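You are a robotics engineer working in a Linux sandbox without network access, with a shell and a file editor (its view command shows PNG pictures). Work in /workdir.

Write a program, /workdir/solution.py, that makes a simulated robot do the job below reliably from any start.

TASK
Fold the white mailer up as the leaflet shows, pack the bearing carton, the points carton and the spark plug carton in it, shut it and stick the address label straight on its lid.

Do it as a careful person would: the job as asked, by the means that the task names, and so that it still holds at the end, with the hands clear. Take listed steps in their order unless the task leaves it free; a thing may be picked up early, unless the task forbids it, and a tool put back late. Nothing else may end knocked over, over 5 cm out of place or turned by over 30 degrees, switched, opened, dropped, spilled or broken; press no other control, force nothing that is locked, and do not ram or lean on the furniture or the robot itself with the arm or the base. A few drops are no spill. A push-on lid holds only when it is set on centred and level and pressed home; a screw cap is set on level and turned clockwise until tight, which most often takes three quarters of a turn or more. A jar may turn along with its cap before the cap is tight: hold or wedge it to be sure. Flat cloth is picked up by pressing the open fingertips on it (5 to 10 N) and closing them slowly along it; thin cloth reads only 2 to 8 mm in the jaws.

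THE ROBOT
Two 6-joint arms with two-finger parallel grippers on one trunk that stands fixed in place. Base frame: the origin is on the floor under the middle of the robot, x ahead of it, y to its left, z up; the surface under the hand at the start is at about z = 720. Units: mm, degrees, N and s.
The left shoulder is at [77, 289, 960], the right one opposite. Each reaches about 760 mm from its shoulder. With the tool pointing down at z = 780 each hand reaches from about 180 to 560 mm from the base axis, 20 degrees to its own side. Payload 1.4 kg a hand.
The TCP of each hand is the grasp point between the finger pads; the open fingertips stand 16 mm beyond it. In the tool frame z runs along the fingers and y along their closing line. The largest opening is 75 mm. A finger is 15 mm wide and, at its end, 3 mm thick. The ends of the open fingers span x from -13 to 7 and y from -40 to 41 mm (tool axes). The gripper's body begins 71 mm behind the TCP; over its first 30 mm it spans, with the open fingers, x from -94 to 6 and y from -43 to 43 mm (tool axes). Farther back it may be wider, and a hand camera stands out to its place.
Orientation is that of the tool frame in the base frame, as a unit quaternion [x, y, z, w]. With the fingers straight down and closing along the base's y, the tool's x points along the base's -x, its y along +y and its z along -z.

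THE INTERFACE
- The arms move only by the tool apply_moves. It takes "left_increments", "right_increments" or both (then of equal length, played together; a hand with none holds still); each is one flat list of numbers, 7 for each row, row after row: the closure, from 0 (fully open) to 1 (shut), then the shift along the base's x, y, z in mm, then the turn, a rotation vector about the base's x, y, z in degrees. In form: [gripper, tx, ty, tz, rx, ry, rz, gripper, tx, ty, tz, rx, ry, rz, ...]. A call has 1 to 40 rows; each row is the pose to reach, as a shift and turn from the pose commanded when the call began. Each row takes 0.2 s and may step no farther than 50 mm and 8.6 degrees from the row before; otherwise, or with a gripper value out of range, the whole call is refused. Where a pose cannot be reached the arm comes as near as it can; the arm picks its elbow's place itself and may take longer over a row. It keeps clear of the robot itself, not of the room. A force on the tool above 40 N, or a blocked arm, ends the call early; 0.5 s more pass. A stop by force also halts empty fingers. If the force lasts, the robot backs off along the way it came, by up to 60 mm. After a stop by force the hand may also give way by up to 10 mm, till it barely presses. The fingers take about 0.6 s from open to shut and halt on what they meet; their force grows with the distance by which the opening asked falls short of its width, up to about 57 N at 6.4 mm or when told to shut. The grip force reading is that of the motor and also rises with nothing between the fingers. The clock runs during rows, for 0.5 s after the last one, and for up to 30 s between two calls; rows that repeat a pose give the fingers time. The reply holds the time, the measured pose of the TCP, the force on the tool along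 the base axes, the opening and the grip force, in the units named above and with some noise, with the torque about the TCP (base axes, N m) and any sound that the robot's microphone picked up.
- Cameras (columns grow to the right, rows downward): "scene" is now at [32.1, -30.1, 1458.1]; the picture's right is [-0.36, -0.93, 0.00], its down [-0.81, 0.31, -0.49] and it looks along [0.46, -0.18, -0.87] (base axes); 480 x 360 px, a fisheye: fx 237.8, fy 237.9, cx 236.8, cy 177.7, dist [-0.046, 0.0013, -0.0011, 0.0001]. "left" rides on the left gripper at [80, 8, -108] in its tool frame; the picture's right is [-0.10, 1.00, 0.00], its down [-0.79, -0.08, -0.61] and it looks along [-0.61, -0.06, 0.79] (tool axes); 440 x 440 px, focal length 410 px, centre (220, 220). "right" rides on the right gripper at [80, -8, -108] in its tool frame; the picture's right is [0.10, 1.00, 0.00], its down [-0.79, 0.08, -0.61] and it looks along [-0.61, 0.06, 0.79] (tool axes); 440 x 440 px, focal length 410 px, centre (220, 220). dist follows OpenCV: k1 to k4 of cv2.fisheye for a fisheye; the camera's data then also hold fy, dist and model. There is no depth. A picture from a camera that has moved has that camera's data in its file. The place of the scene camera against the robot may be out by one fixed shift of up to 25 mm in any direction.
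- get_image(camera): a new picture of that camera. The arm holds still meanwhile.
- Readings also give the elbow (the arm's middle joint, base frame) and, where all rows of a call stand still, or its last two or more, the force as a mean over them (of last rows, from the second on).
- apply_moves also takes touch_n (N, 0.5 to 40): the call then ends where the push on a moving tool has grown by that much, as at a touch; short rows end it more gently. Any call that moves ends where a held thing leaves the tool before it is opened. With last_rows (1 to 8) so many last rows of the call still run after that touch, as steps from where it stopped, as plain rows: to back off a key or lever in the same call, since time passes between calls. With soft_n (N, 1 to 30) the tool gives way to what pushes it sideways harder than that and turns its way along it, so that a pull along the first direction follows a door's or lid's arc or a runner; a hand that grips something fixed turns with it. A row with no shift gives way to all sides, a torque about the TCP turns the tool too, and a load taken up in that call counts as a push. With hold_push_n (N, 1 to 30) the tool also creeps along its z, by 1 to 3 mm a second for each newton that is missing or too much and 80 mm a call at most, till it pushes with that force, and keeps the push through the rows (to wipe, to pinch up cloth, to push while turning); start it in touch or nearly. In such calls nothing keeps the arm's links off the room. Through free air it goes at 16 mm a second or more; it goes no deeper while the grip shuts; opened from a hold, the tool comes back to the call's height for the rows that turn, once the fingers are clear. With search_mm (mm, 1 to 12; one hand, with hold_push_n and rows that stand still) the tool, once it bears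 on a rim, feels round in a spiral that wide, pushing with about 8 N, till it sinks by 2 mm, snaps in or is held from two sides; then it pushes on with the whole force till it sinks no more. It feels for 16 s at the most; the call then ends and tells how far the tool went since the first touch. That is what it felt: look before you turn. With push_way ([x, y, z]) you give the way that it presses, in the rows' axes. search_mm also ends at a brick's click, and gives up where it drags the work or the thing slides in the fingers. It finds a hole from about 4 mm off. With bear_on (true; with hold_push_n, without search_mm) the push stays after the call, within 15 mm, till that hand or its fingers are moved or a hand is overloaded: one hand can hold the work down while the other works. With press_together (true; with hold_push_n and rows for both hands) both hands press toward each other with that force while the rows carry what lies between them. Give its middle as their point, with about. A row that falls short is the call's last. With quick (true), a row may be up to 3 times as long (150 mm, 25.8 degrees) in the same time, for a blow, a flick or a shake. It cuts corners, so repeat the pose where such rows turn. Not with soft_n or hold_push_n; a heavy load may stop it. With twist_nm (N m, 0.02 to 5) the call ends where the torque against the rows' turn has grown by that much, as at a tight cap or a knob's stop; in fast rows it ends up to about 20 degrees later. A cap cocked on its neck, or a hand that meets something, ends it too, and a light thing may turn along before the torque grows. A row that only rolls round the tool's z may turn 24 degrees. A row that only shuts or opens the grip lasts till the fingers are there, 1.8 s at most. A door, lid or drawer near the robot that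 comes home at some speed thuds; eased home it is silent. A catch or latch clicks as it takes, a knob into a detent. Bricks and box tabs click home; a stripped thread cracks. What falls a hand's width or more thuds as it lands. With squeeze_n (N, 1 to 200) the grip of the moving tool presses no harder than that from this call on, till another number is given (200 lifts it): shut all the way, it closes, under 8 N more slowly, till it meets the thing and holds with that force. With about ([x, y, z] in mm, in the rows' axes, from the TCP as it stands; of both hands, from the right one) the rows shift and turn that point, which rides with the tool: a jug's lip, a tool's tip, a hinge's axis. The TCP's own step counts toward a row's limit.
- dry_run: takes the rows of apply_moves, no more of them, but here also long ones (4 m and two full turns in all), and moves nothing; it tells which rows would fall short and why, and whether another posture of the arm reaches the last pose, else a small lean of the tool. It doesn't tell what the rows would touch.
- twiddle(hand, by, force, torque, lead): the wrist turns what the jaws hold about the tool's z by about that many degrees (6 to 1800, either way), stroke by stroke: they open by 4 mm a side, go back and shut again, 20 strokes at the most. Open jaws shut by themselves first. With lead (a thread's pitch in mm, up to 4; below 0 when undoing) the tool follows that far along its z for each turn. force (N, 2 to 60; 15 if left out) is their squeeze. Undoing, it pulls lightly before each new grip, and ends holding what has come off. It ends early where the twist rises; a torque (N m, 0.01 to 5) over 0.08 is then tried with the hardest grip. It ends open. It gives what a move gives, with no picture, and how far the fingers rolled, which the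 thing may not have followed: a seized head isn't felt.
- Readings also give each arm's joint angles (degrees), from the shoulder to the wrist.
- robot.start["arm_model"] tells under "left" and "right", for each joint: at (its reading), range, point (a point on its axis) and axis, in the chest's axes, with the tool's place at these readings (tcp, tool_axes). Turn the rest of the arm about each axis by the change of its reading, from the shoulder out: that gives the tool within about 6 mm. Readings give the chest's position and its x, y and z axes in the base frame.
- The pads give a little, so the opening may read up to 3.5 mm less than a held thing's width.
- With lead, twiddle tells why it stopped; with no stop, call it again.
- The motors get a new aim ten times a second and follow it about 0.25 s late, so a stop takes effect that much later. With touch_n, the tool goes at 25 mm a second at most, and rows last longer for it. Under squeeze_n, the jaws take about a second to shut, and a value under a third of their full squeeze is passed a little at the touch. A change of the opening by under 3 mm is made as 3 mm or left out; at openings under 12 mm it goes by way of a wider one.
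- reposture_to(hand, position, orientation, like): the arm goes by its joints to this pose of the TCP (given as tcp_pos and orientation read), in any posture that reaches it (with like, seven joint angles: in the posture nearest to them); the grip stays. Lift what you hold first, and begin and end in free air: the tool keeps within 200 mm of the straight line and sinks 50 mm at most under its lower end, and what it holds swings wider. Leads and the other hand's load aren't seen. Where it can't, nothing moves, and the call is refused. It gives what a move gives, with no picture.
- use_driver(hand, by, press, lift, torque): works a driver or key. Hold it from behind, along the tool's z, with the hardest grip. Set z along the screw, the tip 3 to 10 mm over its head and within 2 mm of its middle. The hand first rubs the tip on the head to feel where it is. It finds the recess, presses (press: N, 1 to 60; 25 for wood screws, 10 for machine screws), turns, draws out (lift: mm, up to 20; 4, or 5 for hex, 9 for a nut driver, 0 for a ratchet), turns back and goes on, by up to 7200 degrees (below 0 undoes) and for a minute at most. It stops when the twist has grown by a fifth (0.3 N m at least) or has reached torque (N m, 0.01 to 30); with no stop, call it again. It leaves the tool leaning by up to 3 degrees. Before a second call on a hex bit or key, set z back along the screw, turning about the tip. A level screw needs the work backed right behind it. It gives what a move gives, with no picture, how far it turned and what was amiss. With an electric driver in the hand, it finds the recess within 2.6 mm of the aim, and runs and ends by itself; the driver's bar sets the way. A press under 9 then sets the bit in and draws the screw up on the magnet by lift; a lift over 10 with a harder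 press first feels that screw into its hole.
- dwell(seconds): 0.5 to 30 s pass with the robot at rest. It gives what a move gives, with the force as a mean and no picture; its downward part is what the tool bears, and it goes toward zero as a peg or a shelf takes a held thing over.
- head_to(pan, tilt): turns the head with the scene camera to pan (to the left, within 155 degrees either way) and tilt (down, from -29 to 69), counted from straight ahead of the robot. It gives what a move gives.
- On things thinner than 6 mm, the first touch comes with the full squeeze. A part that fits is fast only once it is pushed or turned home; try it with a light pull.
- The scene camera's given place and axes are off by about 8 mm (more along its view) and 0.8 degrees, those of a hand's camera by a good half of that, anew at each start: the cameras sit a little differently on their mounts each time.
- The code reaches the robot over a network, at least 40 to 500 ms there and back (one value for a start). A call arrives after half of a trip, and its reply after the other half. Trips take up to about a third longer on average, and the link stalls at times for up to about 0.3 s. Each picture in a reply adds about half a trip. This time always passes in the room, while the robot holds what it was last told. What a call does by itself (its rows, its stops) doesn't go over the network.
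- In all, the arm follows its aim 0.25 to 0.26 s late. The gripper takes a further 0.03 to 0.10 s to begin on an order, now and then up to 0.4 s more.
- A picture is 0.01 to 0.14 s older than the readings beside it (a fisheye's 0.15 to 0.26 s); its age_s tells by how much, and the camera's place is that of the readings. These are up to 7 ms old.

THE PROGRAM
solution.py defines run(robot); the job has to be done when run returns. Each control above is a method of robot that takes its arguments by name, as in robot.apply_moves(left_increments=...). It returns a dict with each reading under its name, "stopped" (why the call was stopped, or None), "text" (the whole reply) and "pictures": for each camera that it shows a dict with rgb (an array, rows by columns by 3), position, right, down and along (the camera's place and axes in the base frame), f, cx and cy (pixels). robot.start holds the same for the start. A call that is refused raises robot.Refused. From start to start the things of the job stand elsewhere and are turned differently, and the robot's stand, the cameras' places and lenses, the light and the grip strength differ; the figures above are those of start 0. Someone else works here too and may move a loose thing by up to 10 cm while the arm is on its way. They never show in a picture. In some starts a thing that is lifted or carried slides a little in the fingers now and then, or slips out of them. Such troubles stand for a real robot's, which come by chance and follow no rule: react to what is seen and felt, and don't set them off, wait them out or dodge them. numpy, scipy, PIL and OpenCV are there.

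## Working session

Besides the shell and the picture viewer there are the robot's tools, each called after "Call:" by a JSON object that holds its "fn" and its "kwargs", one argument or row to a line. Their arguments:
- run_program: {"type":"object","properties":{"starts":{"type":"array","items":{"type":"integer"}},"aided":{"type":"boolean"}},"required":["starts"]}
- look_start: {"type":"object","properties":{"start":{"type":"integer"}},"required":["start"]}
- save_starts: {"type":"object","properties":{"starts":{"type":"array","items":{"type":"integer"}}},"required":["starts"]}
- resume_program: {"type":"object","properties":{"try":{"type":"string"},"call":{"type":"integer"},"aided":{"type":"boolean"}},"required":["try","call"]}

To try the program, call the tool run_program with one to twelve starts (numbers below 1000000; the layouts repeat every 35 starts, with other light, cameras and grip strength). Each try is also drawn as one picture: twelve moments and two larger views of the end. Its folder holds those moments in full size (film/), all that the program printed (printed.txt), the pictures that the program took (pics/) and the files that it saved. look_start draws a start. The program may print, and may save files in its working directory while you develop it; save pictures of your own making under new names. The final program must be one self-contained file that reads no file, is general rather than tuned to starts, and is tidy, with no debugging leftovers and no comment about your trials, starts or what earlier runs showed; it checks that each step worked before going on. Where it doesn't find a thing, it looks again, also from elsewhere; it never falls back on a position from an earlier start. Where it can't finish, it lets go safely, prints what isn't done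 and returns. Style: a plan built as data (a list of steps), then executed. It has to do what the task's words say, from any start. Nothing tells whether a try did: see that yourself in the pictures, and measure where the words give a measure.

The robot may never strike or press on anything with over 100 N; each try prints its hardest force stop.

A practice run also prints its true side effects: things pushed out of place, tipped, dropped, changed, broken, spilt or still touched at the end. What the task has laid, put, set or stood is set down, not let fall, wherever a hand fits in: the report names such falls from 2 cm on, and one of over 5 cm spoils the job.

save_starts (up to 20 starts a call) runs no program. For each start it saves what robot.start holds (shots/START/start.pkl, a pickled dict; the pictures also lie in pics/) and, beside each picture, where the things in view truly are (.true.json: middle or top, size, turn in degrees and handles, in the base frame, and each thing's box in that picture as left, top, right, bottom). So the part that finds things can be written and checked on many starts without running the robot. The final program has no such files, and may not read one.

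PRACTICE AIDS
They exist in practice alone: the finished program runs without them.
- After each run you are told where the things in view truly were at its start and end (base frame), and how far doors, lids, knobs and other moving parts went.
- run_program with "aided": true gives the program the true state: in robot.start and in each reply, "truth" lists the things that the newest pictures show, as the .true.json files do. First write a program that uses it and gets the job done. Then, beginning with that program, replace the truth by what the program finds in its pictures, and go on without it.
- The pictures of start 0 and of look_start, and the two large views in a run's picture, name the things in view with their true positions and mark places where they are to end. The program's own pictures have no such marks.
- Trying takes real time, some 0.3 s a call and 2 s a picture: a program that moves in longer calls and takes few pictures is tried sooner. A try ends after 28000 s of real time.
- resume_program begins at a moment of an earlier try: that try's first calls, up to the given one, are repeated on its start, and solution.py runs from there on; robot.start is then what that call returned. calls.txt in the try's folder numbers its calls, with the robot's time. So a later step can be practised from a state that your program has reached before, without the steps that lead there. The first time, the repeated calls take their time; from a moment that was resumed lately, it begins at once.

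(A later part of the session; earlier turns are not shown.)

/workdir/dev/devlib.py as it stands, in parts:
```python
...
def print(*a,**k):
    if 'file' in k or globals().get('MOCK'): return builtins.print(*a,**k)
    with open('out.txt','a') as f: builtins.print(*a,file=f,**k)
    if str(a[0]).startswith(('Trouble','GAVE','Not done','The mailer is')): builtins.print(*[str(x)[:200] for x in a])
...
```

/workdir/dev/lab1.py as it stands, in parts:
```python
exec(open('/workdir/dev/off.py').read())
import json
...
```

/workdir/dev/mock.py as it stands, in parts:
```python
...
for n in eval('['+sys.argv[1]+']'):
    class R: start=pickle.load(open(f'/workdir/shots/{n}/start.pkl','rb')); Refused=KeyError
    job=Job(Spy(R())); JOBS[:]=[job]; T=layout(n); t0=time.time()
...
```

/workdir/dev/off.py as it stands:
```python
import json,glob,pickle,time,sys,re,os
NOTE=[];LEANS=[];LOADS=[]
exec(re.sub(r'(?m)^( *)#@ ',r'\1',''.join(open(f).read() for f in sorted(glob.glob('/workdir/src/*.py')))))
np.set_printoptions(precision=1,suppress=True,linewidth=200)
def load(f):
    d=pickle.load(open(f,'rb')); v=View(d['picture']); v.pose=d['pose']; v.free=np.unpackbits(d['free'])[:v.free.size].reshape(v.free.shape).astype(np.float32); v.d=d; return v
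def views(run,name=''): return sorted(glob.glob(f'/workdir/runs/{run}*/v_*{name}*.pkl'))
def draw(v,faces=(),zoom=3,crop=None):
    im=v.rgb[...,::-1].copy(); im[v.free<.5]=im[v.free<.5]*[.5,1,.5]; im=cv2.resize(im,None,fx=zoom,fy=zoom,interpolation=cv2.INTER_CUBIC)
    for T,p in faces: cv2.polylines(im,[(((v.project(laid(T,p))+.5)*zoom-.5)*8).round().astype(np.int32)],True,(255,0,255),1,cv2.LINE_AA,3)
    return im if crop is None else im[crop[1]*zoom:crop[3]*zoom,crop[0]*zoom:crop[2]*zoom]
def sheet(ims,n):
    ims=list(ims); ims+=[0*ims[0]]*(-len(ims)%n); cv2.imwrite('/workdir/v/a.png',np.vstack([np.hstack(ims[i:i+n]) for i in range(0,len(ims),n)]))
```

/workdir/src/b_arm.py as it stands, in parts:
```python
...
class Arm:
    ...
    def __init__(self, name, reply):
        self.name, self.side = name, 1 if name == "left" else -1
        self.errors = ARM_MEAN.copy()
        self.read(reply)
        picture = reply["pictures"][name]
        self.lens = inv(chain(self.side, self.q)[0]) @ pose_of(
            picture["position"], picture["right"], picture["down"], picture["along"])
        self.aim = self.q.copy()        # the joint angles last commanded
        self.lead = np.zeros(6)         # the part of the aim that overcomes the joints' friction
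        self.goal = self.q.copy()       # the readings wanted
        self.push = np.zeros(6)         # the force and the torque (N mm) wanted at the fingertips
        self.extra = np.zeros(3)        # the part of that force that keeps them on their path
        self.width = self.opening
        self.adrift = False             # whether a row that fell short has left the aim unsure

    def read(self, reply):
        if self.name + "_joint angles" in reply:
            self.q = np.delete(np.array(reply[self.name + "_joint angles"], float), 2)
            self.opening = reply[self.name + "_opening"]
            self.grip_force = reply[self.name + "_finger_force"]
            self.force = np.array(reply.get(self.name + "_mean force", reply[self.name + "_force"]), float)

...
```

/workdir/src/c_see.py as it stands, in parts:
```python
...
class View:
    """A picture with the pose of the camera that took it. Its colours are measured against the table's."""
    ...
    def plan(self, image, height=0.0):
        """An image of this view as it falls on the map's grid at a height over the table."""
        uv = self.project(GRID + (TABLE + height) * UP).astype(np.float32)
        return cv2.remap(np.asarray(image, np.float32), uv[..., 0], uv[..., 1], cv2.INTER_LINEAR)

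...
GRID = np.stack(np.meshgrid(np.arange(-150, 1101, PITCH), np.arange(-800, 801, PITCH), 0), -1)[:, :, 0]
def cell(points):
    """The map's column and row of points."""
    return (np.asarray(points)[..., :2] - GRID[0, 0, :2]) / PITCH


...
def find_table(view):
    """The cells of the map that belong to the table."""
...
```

```bash
cd /workdir; cat > dev/o.sh <<'E'
#!/bin/bash
# o.sh run start firststep [laststep]
awk -v a=$3 -v b=${4:-99} '/^== /{k=$2} k>=a && k<=b' /workdir/runs/$1_start$2/out.txt | grep -v -E "^CHECK|^   (load|lean|prise lean)" | sed -E 's/ [0-9:]{8} \{.*//; s/np.float[0-9]*//g; s/  +/ /g; s/\[ /[/g; s/\. / /g; s/\.\]/]/g' | cut -c1-${W:-170}
E
chmod +x dev/o.sh; for a in "0 5" "18 5" "8 5" "27 5" "14 3"; do echo "#### $a"; dev/o.sh 079 $a; done
```

```text
#### 0 5
== 5 lift the front wall's edge
[429] at [409 13] -86.2 share 0.99 err [2.8 2.3 -0.2]
[432] at [409 13] -86.1 share 1.00 err [2.7 2.1 -0.1]
[447] prised l [-49.2 -86.7 18.4] F[-1.5 -1.3 26 ] w64 g8 fW=28 LinW=17 LWtop=0 RWtop=1 [405,11,721] -86
[453] at [409 14] -86.2 share 1.00 err [3 2.6 -0.2] f=11/11
== 6 fold the front wall up
[466] at [409 14] -86.2 share 1.00 err [3 2.7 -0.2]
[494] front l [-45.2 -12.3 20.1] F[-0.3 -1.4 0.7] w24 g0 fW=60 [408,13,721] -87
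[502] at [409 15] -86.8 share 0.73 err [0.7 2.3 0.2] f=145 LfE=-24/0 RfE=-57/0
Trouble as I tried to fold the front wall up: the front stands at 145 degrees.
GAVE UP fold the front wall up
[506] failed l [-372.9 -56.9 189.5] F[-0 0.3 -0.9] w24 r [367 -100.6 190.4] F[-0 1.8 0.8] w74 | fW=60 LbE=0 LinW=17 Llidwing=0 LoutW=0 LWtop=0 RbE=0 RinW=17 RoutW=0 | [40
#### 18 5
== 5 lift the front wall's edge
[250] at [431 26] -89.3 share 1.00 err [-2.8 -5.9 -0.3]
[253] at [431 26] -89.3 share 1.00 err [-2.7 -6.3 -0.3]
[268] prised l [-46.5 -87.3 18.2] F[-2.1 -1.3 25.5] w61 g7 fW=27 LinW=18 LWtop=0 RinW=18 RWtop=0 [434,32,721] -89
[274] at [432 25] -89.2 share 1.00 err [-2.4 -5.8 -1.2] f=9/10
== 6 fold the front wall up
[287] at [432 25] -89.2 share 1.00 err [-2.3 -5.5 -1.2]
[315] front l [-43.7 -8.5 21.5] F[-0.1 -1.5 0.1] w23 g0 fW=64 [434,32,721] -89
[323] at [431 26] -89.4 share 0.89 err [-3 -6.4 -0.4] f=151 LfE=-41/0 RfE=-42
Trouble as I tried to fold the front wall up: the front stands at 151 degrees.
GAVE UP fold the front wall up
[327] failed l [-371.8 -96.8 190 ] F[-0.1 0.3 -0.6] w23 r [369.3 -105.1 189.3] F[0.5 1.2 0.2] w74 | fW=64 LbE=0 LinW=18 Llidwing=0 LoutW=0 RbE=0 RinW=18 Rlidwing=0 RoutW=
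#### 8 5
== 5 lift the front wall's edge
[291] at [403 20] -90.4 share 1.00 err [-5.9 2.3 0.6]
[294] at [403 20] -90.4 share 1.00 err [-6 1.9 0.6]
[308] prised l [-48.2 -96.3 1.1] F[0.6 2.2 15.2] w0 g24 fW=4 LinW=19 LWtop=0 RWtop=0 [378,23,722] -91
[314] at [392 24] -92.0 share 0.99 err [-5.6 1.5 1 ] f=2/4
Trouble as I tried to lift the front wall's edge: the front stands at 2 degrees.
GAVE UP lift the front wall's edge
[318] failed l [-363.2 -74.6 190.8] F[-0.7 1.8 0.1] w75 | bW=0 fW=4 LbE=0 LfE=0 LinW=19 Llidwing=0 LoutW=0 LWtop=0 RinW=19 | [398, 23, 722] yaw -93 tilt 0
#### 27 5
== 5 lift the front wall's edge
[275] at [416 32] -89.7 share 0.98 err [4.6 6 1.3]
[278] at [416 32] -89.7 share 0.94 err [4.7 5.7 1.3]
[293] prised l [-46.8 -87.7 16.4] F[-0.1 -1.6 23.8] w60 g7 fW=27 LinW=17 LWtop=-1 RWtop=-1 [411,26,721] -91
[299] at [416 32] -89.6 share 0.97 err [5.6 6.6 0.4] f=-9/11
Trouble as I tried to lift the front wall's edge: the front stands at -9 degrees.
GAVE UP lift the front wall's edge
[303] failed l [-372.2 -84.4 189.8] F[-0.6 1.8 0.3] w75 | fW=11 LbE=0 LfE=0 LinW=17 Llidwing=0 LoutW=0 LWtop=-1 RinW=18 | [410, 25, 722] yaw -90 tilt 0
#### 14 3
== 3 lift the right wall's edge
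[302] at [418 167] -66.4 share 1.00 err [6.8 -2.3 -0.4]
[305] at [418 167] -66.4 share 0.99 err [6.8 -2.1 -0.4]
[320] prised r [177.2 1.4 8.1] F[-1.9 -1.7 15 ] w0 g24 fW=0 LinW=0 RinW=0 RWtop=0 [413,162,722] -66
[326] at [418 165] -66.9 share 0.99 err [6.7 -2.8 0.1] Rin=4/0
Trouble as I tried to lift the right wall's edge: the right inner stands at 4 degrees.
GAVE UP lift the right wall's edge
[330] failed r [346.5 -243.4 190 ] F[0.1 1.6 0.2] w74 | LbE=0 LfE=0 LinW=0 Llidwing=0 LoutW=0 LWtop=0 RfE=0 RinW=0 RoutW=0 | [411, 168, 722] yaw -67 tilt 0
```

```bash
cd /workdir; for a in "0 474 493" "18 295 314"; do set -- $a; echo "## $1"; awk -v a=$2 -v b=$3 '$1>=a && $1<=b' runs/079_start$1/moves.txt | sed -E 's/  +/ /g; s/\[ /[/g; s/\. / /g; s/\.\]/]/g'; done; echo; for a in "8 296 310" "14 306 322"; do set -- $a; echo "## $1"; awk -v a=$2 -v b=$3 '$1>=a && $1<=b' runs/079_start$1/moves.txt | sed -E 's/  +/ /g; s/\[ /[/g; s/\. / /g; s/\.\]/]/g'; done
```

```text
## 0
477 l want[-45 -102 18] miss[-1 -4 -1] push[-0 1.2 3.3] w24 g2
478 l want[-44 -98 27] miss[-3 -4 -1] push[0 2.4 3 ] w24 g2
479 l want[-44 -92 34] miss[-6 -6 -4] push[0.2 3.7 2.5] w24 g3
480 l want[-43 -86 41] miss[-7 -2 1] push[0.5 4.8 2.4] w24 g3
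481 l want[-42 -78 47] miss[-6 7 4] push[1.2 5.7 1 ] w24 g2
482 l want[-42 -69 51] miss[-5 5 -1] push[2 5.5 -0.2] w24 g2
483 l want[-45 -60 53] miss[-2 2 -2] push[2.4 5.1 -0.3] w24 g3
484 l want[-45 -51 55] miss[-2 -0 -3] push[2.5 4.9 -0.3] w24 g2
485 l want[-45 -43 55] miss[-2 -1 -3] push[2.4 4.7 -0.3] w24 g2
486 l want[-45 -35 53] miss[-1 -3 -3] push[2.3 4.6 -0.3] w24 g2
487 l want[-45 -27 50] miss[0 -2 -2] push[2.3 4.5 -0.8] w24 g2
488 l want[-45 -20 46] miss[8 29 14] push[2.1 4.3 -1.2] w24 g0
489 l want[-45 -13 41] miss[8 13 4] push[1.7 1.5 -2.1] w24 g0
490 l want[-45 -8 34] miss[1 -4 -5] push[0.4 -0.6 -1.2] w24 g0
491 l want[-45 -3 27] miss[-3 -12 -9] push[-0.2 -1.5 -0.5] w24 g0
492 l want[-45 -3 27] miss[-0 -9 -7] push[-0.5 -0.9 0.6] w24 g0
## 18
298 l want[-45 -102 18] miss[-2 -4 -2] push[-0 1.2 3.3] w23 g1
299 l want[-44 -98 27] miss[-3 -4 -2] push[0.1 2.3 3.3] w23 g2
300 l want[-44 -92 34] miss[-4 -6 -3] push[0.3 3.3 3.1] w23 g3
301 l want[-43 -86 41] miss[-5 2 3] push[0.5 4.4 3 ] w23 g2
302 l want[-42 -78 47] miss[-4 8 3] push[1.1 5 1.5] w23 g2
303 l want[-42 -69 51] miss[-4 4 -0] push[1.7 4.6 0.8] w23 g2
304 l want[-45 -60 53] miss[-1 -4 -4] push[2.1 4.4 0.5] w23 g2
305 l want[-45 -51 55] miss[-1 -3 -3] push[1.9 4.7 0.5] w23 g3
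306 l want[-45 -43 55] miss[-1 -3 -2] push[1.9 5 0.1] w23 g2
307 l want[-45 -35 53] miss[-0 -2 -2] push[1.8 5.1 -0.5] w23 g2
308 l want[-45 -27 50] miss[-1 -3 -2] push[1.8 5.1 -1.2] w23 g2
309 l want[-45 -20 46] miss[1 0 -0] push[1.8 4.9 -1.8] w23 g1
310 l want[-45 -13 41] miss[4 29 14] push[1.6 4.4 -2.5] w23 g0
311 l want[-45 -8 34] miss[2 7 -1] push[1.5 1.5 -3.3] w23 g0
312 l want[-45 -3 27] miss[1 -8 -7] push[1 -0.3 -2.4] w23 g0
313 l want[-45 -3 27] miss[2 -6 -6] push[0.4 -0.2 -1.2] w23 g0

## 8
303 l want[-45 -92 1] miss[-2 -4 -3] push[0 0 -21] w74 g0
304 l want[-45 -89 1] miss[-2 -3 -2] push[0 0 -21] w67 g0
306 l want[-45 -84 16] miss[-3 -9 -10] push[0 0 -23] w24 g0
309 l want[-45 -84 16] miss[-4 -13 -13] push[0 0 -8] w0 g25
## 14
306 r want[201 -0 11] miss[-3 -8 -2] push[0 0 0] w73 g0
315 r want[201 -0 3] miss[-2 1 1] push[-0 1.8 -17.8] w73 g0
316 r want[198 -0 3] miss[-1 2 2] push[-0 1.8 -17.8] w66 g4
318 r want[188 -0 24] miss[-9 2 -13] push[-0 1.9 -19 ] w5 g0
321 r want[188 -0 24] miss[-11 2 -15] push[-0 0.8 -8 ] w0 g24
```

```bash
cd /workdir; cat > dev/t1.py <<'E'
exec(open('/workdir/dev/off.py').read())
def edge(v):
    bare=v.plan((v.foreign<0.45)*v.free)>.5; T=find_table(v); out=[]
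    for y in (-300,0,300):
        r=int(cell([0,y])[1]); xs=GRID[r,T[r],0]; out.append(xs.min() if len(xs) else -1)
    return out
ims=[]
for s in (0,3,8,11,14,18,20,27):
    f=[f for f in views(f'079_start{s}/'[:-1],'scene') if f'start{s}/' in f and 60<int(f.split('_')[-2])][1]; v=load(f); print(s,edge(v))
for n in range(35):
    v=View(pickle.load(open(f'/workdir/shots/{n}/start.pkl','rb'))['pictures']['scene']); print(n,[int(x) for x in edge(v)],end='; ')
E
python3 dev/t1.py; python3 - <<'E'
import cv2,numpy as np,glob
ims=[cv2.resize(cv2.imread(glob.glob(f'/workdir/runs/079_start{s}/s_*failed_scene.png')[0])[90:290,110:370],None,fx=3,fy=3,interpolation=cv2.INTER_CUBIC) for s in (8,27)]
cv2.imwrite('/workdir/v/a.png',np.hstack(ims))
E
```

```text
0 [np.float64(255.0), np.float64(250.0), np.float64(250.0)]
3 [np.float64(250.0), np.float64(245.0), np.float64(245.0)]
8 [np.float64(195.0), np.float64(190.0), np.float64(190.0)]
11 [np.float64(210.0), np.float64(210.0), np.float64(205.0)]
14 [np.float64(165.0), np.float64(165.0), np.float64(170.0)]
18 [np.float64(295.0), np.float64(295.0), np.float64(300.0)]
20 [np.float64(195.0), np.float64(195.0), np.float64(195.0)]
27 [np.float64(310.0), np.float64(305.0), np.float64(300.0)]
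0 [265, 260, 260]; 1 [280, 280, 285]; 2 [260, 260, 260]; 3 [260, 255, 255]; 4 [190, 185, 185]; 5 [230, 230, 230]; 6 [210, 210, 205]; 7 [270, 265, 265]; 8 [205, 205, 205]; 9 [255, 255, 260]; 10 [190, 190, 190]; 11 [210, 205, 210]; 12 [180, 180, 180]; 13 [210, 215, 220]; 14 [170, 165, 165]; 15 [305, 300, 295]; 16 [275, 270, 265]; 17 [355, 350, 350]; 18 [290, 290, 290]; 19 [290, 290, 295]; 20 [200, 195, 190]; 21 [315, 310, 310]; 22 [315, 310, 310]; 23 [210, 210, 210]; 24 [185, 185, 185]; 25 [205, 200, 200]; 26 [225, 225, 225]; 27 [305, 300, 295]; 28 [260, 260, 260]; 29 [225, 215, 215]; 30 [230, 230, 230]; 31 [260, 260, 255]; 32 [300, 305, 310]; 33 [195, 195, 190]; 34 [205, 200, 200]; 
```

View /workdir/v/a.png

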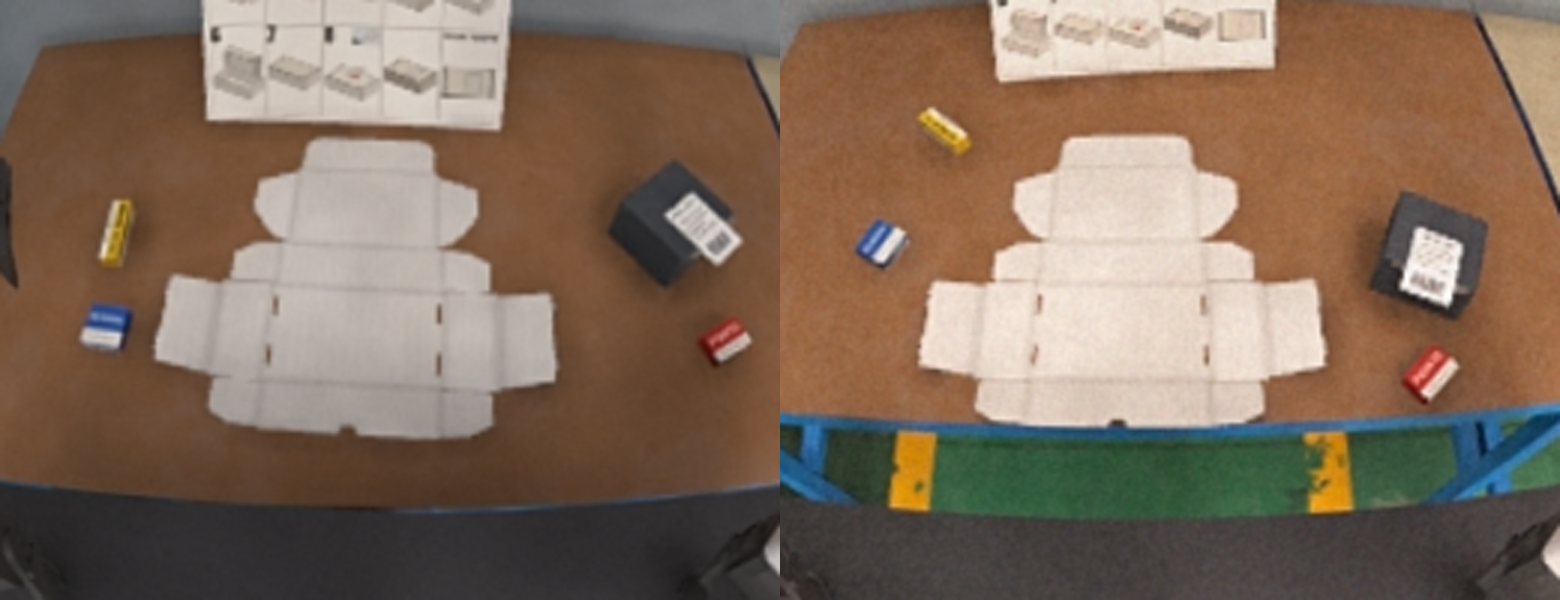

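```bash
cd /workdir; for a in "3 7" "11 8" "20 8"; do echo "#### $a"; W=150 dev/o.sh 079 $a | grep -v -E "^\[[0-9]+\] (under|pinch|138|returned|dragged)"; done
```

```text
#### 3 7
== 7 lift the left wing's edge
[428] at [412 18] -88.8 share 0.97 err [-1.9 4.9 0.2]
[443] prised l [-114.7 191.1 20.5] F[-1 -2.6 16.5] w48 g7 LinW=18 Llidwing=31 LWtop=0 [414,13,722] -89
[449] at [411 16] -90.0 share 0.99 err [-1.5 4.6 1 ] Lwing=14
== 8 fold the back wall up
[462] at [410 16] -90.1 share 0.98 err [-1.7 5.2 0.9]
[520] pressed r [47.2 27.1 28.7] F[4.1 2.3 17 ] w0 g43 bW=148 fW=95 Llidwing=-10 lid=-8 [411,14,721] -94
[531] at [411 16] -90.9 share 0.99 err [-2.3 4.9 0.1] Lwing=1/2 b=90 lid=-0 LbE=-13 RbE=-13
== 9 fold the left ears in
[535] at [411 16] -90.8 share 0.99 err [-2.2 4.9 0.2]
[538] at [411 16] -91.0 share 0.99 err [-2.3 5.4 0 ]
[550] at [411 17] -90.8 share 0.99 err [-1.9 5.5 0.2]
[569] back ear l [-60.2 49.6 37 ] F[-0.6 -0.5 -1.1] w0 g43 bW=70 fW=94 LbE=152 LfE=-40 RbE=-14 RfE=-40 [413,11,721] -91
[591] front ear l [-58.4 -49.2 35.1] F[-2.1 -3.5 2.2] w0 g43 bW=72 fW=97 LbE=90 LfE=19 RbE=-14 RfE=-40 [432,4,721] -101
[598] at [430 9] -100.4 share 0.73 err [-1.9 5.3 0.6] LfE=94/4 LbE=-59
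Trouble as I tried to fold the left ears in: the left back ear stands at -59 degrees.
GAVE UP fold the left ears in
[602] failed l [-353.3 -166.9 190.7] F[0.4 0.1 -0.9] w0 r [374.1 -35.1 190.4] F[-0.3 0.2 -1 ] w0 | LfE=4 LinW=18 LoutW=0 RbE=-14 RfE=-40 RinW=20 Rlidw
#### 11 8
== 8 fold the back wall up
[373] at [414 73] -86.2 share 0.98 err [10.9 1.5 0.8]
[428] pressed r [50.9 24.5 28.9] F[5.6 2.5 16.5] w0 g40 bW=148 fW=94 Llidwing=-11 lid=-8 [402,72,721] -89
[439] at [414 72] -86.5 share 0.99 err [10.5 1.3 0.5] Lwing=1/2 b=90 lid=-0 LbE=-15 RbE=-13
== 9 fold the left ears in
[443] at [415 72] -86.6 share 0.99 err [10.7 1.4 0.4]
[446] at [414 73] -86.6 share 0.97 err [10.3 1.6 0.4]
[458] at [415 72] -86.6 share 0.98 err [10.6 1.4 0.4]
[477] back ear l [-60.1 50.8 37.7] F[-1.1 -0.7 -1 ] w0 g38 bW=71 fW=94 LbE=152 LfE=-39 RbE=-14 RfE=-39 [404,71,721] -87
[499] front ear l [-58.9 -41.2 36.2] F[-2.3 -2.7 2.7] w0 g38 bW=71 fW=105 LbE=90 LfE=8 RbE=-14 RfE=-39 [421,66,722] -96
[506] at [432 68] -95.2 share 0.73 err [10.8 1.5 0.8] LfE=94/4 LbE=90
== 10 roll the left wall over
[510] at [432 68] -95.2 share 0.74 err [10.8 1.5 0.8] LfE=94/4
[513] at [432 68] -95.2 share 0.87 err [10.9 1.9 0.8] LfE=94/4 b=86/71
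[537] at [413 40] -87.4 share 0.83 err [10.6 1.3 0.6] LfE=94/4
[540] at [413 41] -87.5 share 1.00 err [10.6 2.3 0.5] f=97/90 LfE=94/4
[552] at [413 41] -87.4 share 0.97 err [10.6 1.9 0.6] LfE=94/4
[556] nudged l [-87.1 -61.9 38.7] F[0.6 -3.1 1.1] w0 g38 bW=72 fW=96 LbE=90 LfE=19 RbE=-14 RfE=-39 [402,39,721] -88
[560] nudged l [-90.2 53.4 32 ] F[-1.4 2 -1.1] w0 g38 bW=70 fW=95 LbE=125 LfE=4 RbE=-14 RfE=-39 [402,39,721] -88
[562] walls l [-157 84.2 94.3] F[0.3 0.2 -1.3] w0 g38 bW=65 fW=95 LbE=90 RbE=-10 RfE=-39 [404,39,721] -89
[584] up l [-122.8 -1.3 73.3] F[-0.2 1.6 -0.7] w52 g0 bW=65 fW=87 LinW=25 LoutW=0 LWtop=9 [404,39,721] -89
[589] 7.0 [-79.1 75.2] l [-102.2 -15.5 63.2] F[-0.4 -1.4 0.7] w52 g0 bW=65 fW=87 LinW=25 LoutW=0 LWtop=9 [404,39,721] -89
[592] 3.1 [-53.5 62.7] l [-76.8 -7.9 51.9] F[-1.1 -1.3 0.9] w52 g0 bW=65 fW=87 LinW=25 LoutW=0 LWtop=9 [404,39,721] -89
[595] 3.0 [-49.4 55.3] l [-71.2 -5.7 44.4] F[-1 -1.5 0.8] w49 g0 bW=65 fW=87 LinW=25 LoutW=0 LWtop=9 [404,39,721] -89
[598] 3.0 [-51.9 45.4] l [-74.7 -4.5 36.2] F[-0.6 -1 0.8] w49 g0 bW=65 fW=87 LinW=25 LoutW=0 LWtop=9 [404,40,721] -89
[601] 3.0 [-62 32.8] l [-82 -2.5 27.7] F[-1.2 -0.8 0.4] w42 g0 bW=65 fW=87 LinW=25 LoutW=0 LWtop=9 [404,40,721] -89
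[604] 3.0 [-83.6 17.7] l [-96 -3.6 17.3] F[-1 -1.3 0.7] w26 g0 bW=65 fW=87 LinW=25 LoutW=0 LWtop=9 [404,40,721] -89
[606] rolled l [-96 -3.6 17.3] F[-0.8 -1.3 1.1] w26 g0 bW=65 fW=87 LinW=25 LoutW=0 LWtop=9 [404,40,721] -89
[614] down8 l [-108.5 -10.4 8.5] F[0.2 0.3 1.1] w6 g0 bW=65 fW=87 LinW=25 LoutW=0 LWtop=9 [404,40,721] -89
[617] down14 l [-110.3 -11.7 5.8] F[0.2 -0.5 5.7] w6 g0 bW=65 fW=87 LinW=25 LoutW=0 LWtop=9 [404,40,721] -89
[620] down20 l [-110.5 -10.4 5.7] F[0.3 -1.9 14.4] w6 g0 bW=65 fW=87 LinW=25 LoutW=0 LWtop=9 [405,40,721] -89
[623] down24 l [-110.5 -10 5.6] F[-0.1 -2.9 17.5] w6 g0 bW=65 fW=87 LinW=25 LoutW=0 LWtop=9 [405,40,721] -89
[626] down28 l [-110.4 -9.3 5.9] F[0.5 -3.9 22.7] w6 g0 bW=65 fW=87 LinW=25 LoutW=0 LWtop=9 [405,40,721] -89
[634] at [415 41] -88.2 share 0.95 err [10.2 1.4 0.8] Lin=90/25 LfE=94/4 Lout=12/-0 Ltop=-77/9
Trouble as I tried to roll the left wall over: the left outer stands at 12 degrees.
GAVE UP roll the left wall over
[638] failed l [-372 -71.9 188.8] F[0.3 0.1 -1 ] w30 r [367.8 -97.3 191 ] F[-0.3 0 -1.1] w0 | LfE=4 LinW=25 Llidwing=1 LoutW=0 LWtop=9 RfE=-39 RinW=18
#### 20 8
== 8 fold the back wall up
[447] at [402 118] -78.5 share 0.98 err [-3.7 2.7 0.5]
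[505] pressed r [48.3 24 27.3] F[2.4 4.1 13.2] w0 g42 bW=146 fW=95 Llidwing=-11 lid=-6 [401,114,721] -80
[516] at [398 115] -76.8 share 0.99 err [-3.4 2.9 0.2] Lwing=0/-0 b=87 lid=0 LbE=-10/-11 RbE=-10
== 9 fold the left ears in
[520] at [398 115] -76.9 share 0.99 err [-3.4 2.9 0.1]
 aside spark plug carton [340.8 413.2 720 ] 18 -> [340 460] 40 left 12 24
 close look spark plug carton [-84.3 40.4 -4.2] -1.4 ((0.20843098), (0.9444444444444444))
Trouble as I tried to fold the left ears in: the spark plug carton has been moved.
[537] at [397 115] -76.9 share 0.98 err [-3.5 2.9 0.1]
[540] at [398 115] -76.9 share 0.98 err [-3.5 2.8 0.1]
[561] at [413 90] -83.2 share 0.98 err [-3.1 3.3 0.8]
[564] at [413 91] -83.3 share 0.99 err [-3.3 3.9 0.7]
[576] at [413 91] -83.3 share 0.99 err [-3.2 3.7 0.7]
[595] back ear l [-59.6 50.3 36.8] F[-0.3 -0.7 -1.1] w0 g39 bW=70 fW=90 LbE=150 LfE=-40 RfE=-40 [416,87,721] -84
[617] front ear l [-60.3 -45.9 33.3] F[-0.8 -0.8 0.8] w0 g39 bW=70 fW=82 LbE=89 LfE=160 RbE=-11 RfE=-40 [417,87,721] -84
[624] at [414 90] -83.4 share 0.98 err [-3.3 3.2 0.6] LfE=94/96 LbE=91
== 10 roll the left wall over
[628] at [414 90] -83.4 share 0.97 err [-3.2 3.2 0.6]
[631] at [413 91] -83.6 share 0.99 err [-3.5 4.1 0.4] f=90/82
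[643] at [413 91] -83.5 share 0.94 err [-3.6 3.5 0.5] f=89/82
[647] nudged l [-88.7 -63.9 39.4] F[-0.6 -2.2 1.8] w0 g38 bW=70 fW=92 LbE=89 LfE=96 RbE=-11 RfE=-40 [417,87,721] -84
[651] nudged l [-90.6 52.4 32.4] F[-1.4 1.6 -1.4] w0 g39 bW=59 fW=92 LbE=112 LfE=96 RbE=-8 RfE=-40 [417,87,721] -84
[653] walls l [-157.3 83.7 94.7] F[0.1 0.7 -0.8] w0 g39 bW=64 fW=92 LbE=89 RbE=-8 RfE=-40 [417,87,721] -84
[676] up l [-118.8 -2.3 76.2] F[-1.1 1.1 0.4] w52 g0 bW=64 fW=92 LinW=27 LoutW=90 LWtop=6 [418,87,721] -84
[681] 7.0 [-87.9 81.7] l [-110.9 -0.5 70.3] F[-4.1 1.4 3.5] w52 g0 bW=64 fW=92 LinW=38 LoutW=91 LWtop=14 [418,87,721] -84
[684] 8.5 [-86.4 81.5] l [-109.9 -0.4 69.1] F[-4.4 1.7 3 ] w52 g0 bW=64 fW=92 LinW=39 LoutW=91 LWtop=17 [418,87,721] -84
[687] 10.0 [-85.2 80.6] l [-108.3 -0.3 68.9] F[-4.3 1.7 3.3] w52 g0 bW=64 fW=92 LinW=39 LoutW=91 LWtop=20 [418,87,721] -84
[690] 11.5 [-84.3 79.8] l [-107 -1.5 68.2] F[-3.6 2.2 3.4] w52 g0 bW=64 fW=92 LinW=39 LoutW=91 LWtop=23 [418,87,721] -84
[693] 13.0 [-77.1 80.3] l [-100 -7.4 67 ] F[-3.2 2 3.4] w52 g0 bW=64 fW=92 LinW=39 LoutW=91 LWtop=29 [418,87,721] -84
[696] 3.9 [-56 66.3] l [-79.5 -11.3 54.9] F[-4 -3.8 5.8] w52 g1 bW=64 fW=92 LinW=66 LoutW=91 LWtop=30 [418,87,721] -84
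[699] 3.8 [-57.3 60.1] l [-80.2 -10.2 49.1] F[-6.4 -5.7 10.3] w50 g4 bW=65 fW=92 LinW=86 LoutW=91 LWtop=18 [418,87,721] -84
[702] 4.6 [-57.4 57.8] l [-79.8 -10 48.2] F[-8.1 -6.7 14.2] w50 g3 bW=65 fW=92 LinW=89 LoutW=91 LWtop=17 [418,87,721] -84
[705] 5.6 [-57 57.2] l [-79.4 -9.1 47.2] F[-8.7 -7.2 16.4] w50 g4 bW=66 fW=92 LinW=92 LoutW=91 LWtop=15 [418,87,721] -84
[708] 6.8 [-56.4 56.8] l [-79.6 -8.3 46.6] F[-8.8 -7.4 17.4] w50 g4 bW=66 fW=92 LinW=93 LoutW=91 LWtop=15 [418,87,721] -84
[711] 7.8 [-56.8 56.2] l [-79.5 -7.8 46.1] F[-8.5 -6.9 17.7] w50 g4 bW=66 fW=92 LinW=94 LoutW=91 LWtop=15 [418,87,721] -84
 [712] STOP stopped in row 1 (left hand): the held thing left the tool; the commanded pose is now the measured one
[716] 8.7 [-56.7 54.7] l [-78.9 -7.8 44.4] F[-8.5 -7.1 19.4] w50 g4 bW=67 fW=92 LinW=97 LoutW=91 LWtop=14 [418,87,721] -84
[719] 9.7 [-56.3 53.7] l [-79.1 -7 44 ] F[-8 -8.1 20.8] w49 g6 bW=68 fW=92 LinW=99 LoutW=91 LWtop=14 [418,87,721] -84
[722] 10.6 [-57.1 51.8] l [-80.8 -6.7 42.3] F[-7.5 -7.6 20.9] w45 g40 bW=69 fW=92 LinW=105 LoutW=90 LWtop=13 [418,87,721] -84
[725] 10.9 [-54.4 47.5] l [-78.4 -2.8 38.2] F[-5.2 -6 16.9] w50 g33 bW=70 fW=92 LinW=107 LoutW=90 LWtop=13 [418,87,721] -84
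[728] 11.4 [-56.6 44.2] l [-79.6 -2.6 36.7] F[-6.4 -6.8 20.2] w47 g30 bW=72 fW=92 LinW=107 LoutW=90 LWtop=16 [418,87,721] -84
[731] 12.2 [-59.4 41.8] l [-81 -2.1 35.5] F[-4.6 -6.9 19.7] w44 g28 bW=73 fW=92 LinW=109 LoutW=90 LWtop=20 [418,87,721] -84
[734] 12.9 [-62.3 39.3] l [-83.2 -2.5 33.5] F[-3 -7.3 21 ] w40 g24 bW=75 fW=92 LinW=110 LoutW=89 LWtop=24 [418,87,721] -84
[737] 13.5 [-66.2 36.4] l [-85.6 -0.5 32.7] F[-2.2 -6.8 21 ] w37 g10 bW=76 fW=92 LinW=111 LoutW=89 LWtop=28 [418,87,721] -84
[740] 14.0 [-71.4 33.4] l [-88.3 0.2 30.4] F[-2.1 -7.1 21.6] w32 g9 bW=78 fW=92 LinW=112 LoutW=89 LWtop=34 [418,87,721] -84
[743] 14.0 [-76 30.2] l [-90.1 2 24 ] F[-1.1 -5.3 19.6] w28 g6 bW=79 fW=92 LinW=114 LoutW=90 LWtop=41 [418,87,721] -84
[746] 12.1 [-84.8 14.6] l [-95.9 0.9 10.1] F[1.4 0.5 4.2] w22 g1 bW=81 fW=91 LinW=122 LoutW=90 LWtop=47 [418,88,721] -84
[748] rolled l [-96.3 0.1 9.3] F[1.7 0.5 2.1] w22 g1 bW=82 fW=91 LinW=122 LoutW=90 LWtop=47 [418,88,721] -84
 [749] STOP stopped in row 1 (left hand): the held thing left the tool; the commanded pose is now the measured one
[758] down8 l [-108.9 -9.5 9.6] F[0.7 -0.2 6.1] w9 g20 bW=82 fW=91 LinW=120 LoutW=90 LWtop=59 [414,95,721] -83
[761] down14 l [-108.4 -8.8 9.6] F[0.5 -1.2 12.2] w9 g19 bW=82 fW=91 LinW=120 LoutW=90 LWtop=60 [414,95,721] -83
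[764] down20 l [-107.9 -8.1 9.8] F[0.6 -2.8 15.4] w9 g19 bW=82 fW=91 LinW=119 LoutW=90 LWtop=60 [414,95,721] -83
[767] down24 l [-107.8 -7.3 10.1] F[1.1 -3.6 20.9] w9 g19 bW=83 fW=91 LinW=119 LoutW=90 LWtop=61 [414,95,721] -83
[770] down28 l [-107.7 -7.3 9.7] F[0.6 -4.3 22.7] w9 g18 bW=83 fW=91 LinW=118 LoutW=90 LWtop=61 [414,95,721] -83
[778] at [411 98] -82.9 share 0.98 err [-3 2.9 0.1] Lin=96/74 Lout=55/52 Ltop=6/35
Trouble as I tried to roll the left wall over: the left outer stands at 55 degrees.
GAVE UP roll the left wall over
[782] failed l [-371.4 -39.4 187.1] F[0.9 -1.5 -0.8] w30 r [364 -130.5 186.1] F[-0.5 -0 -0.8] w0 | LinW=74 Llidwing=0 LoutW=52 RbE=-8 RfE=-40 RinW=20 
```

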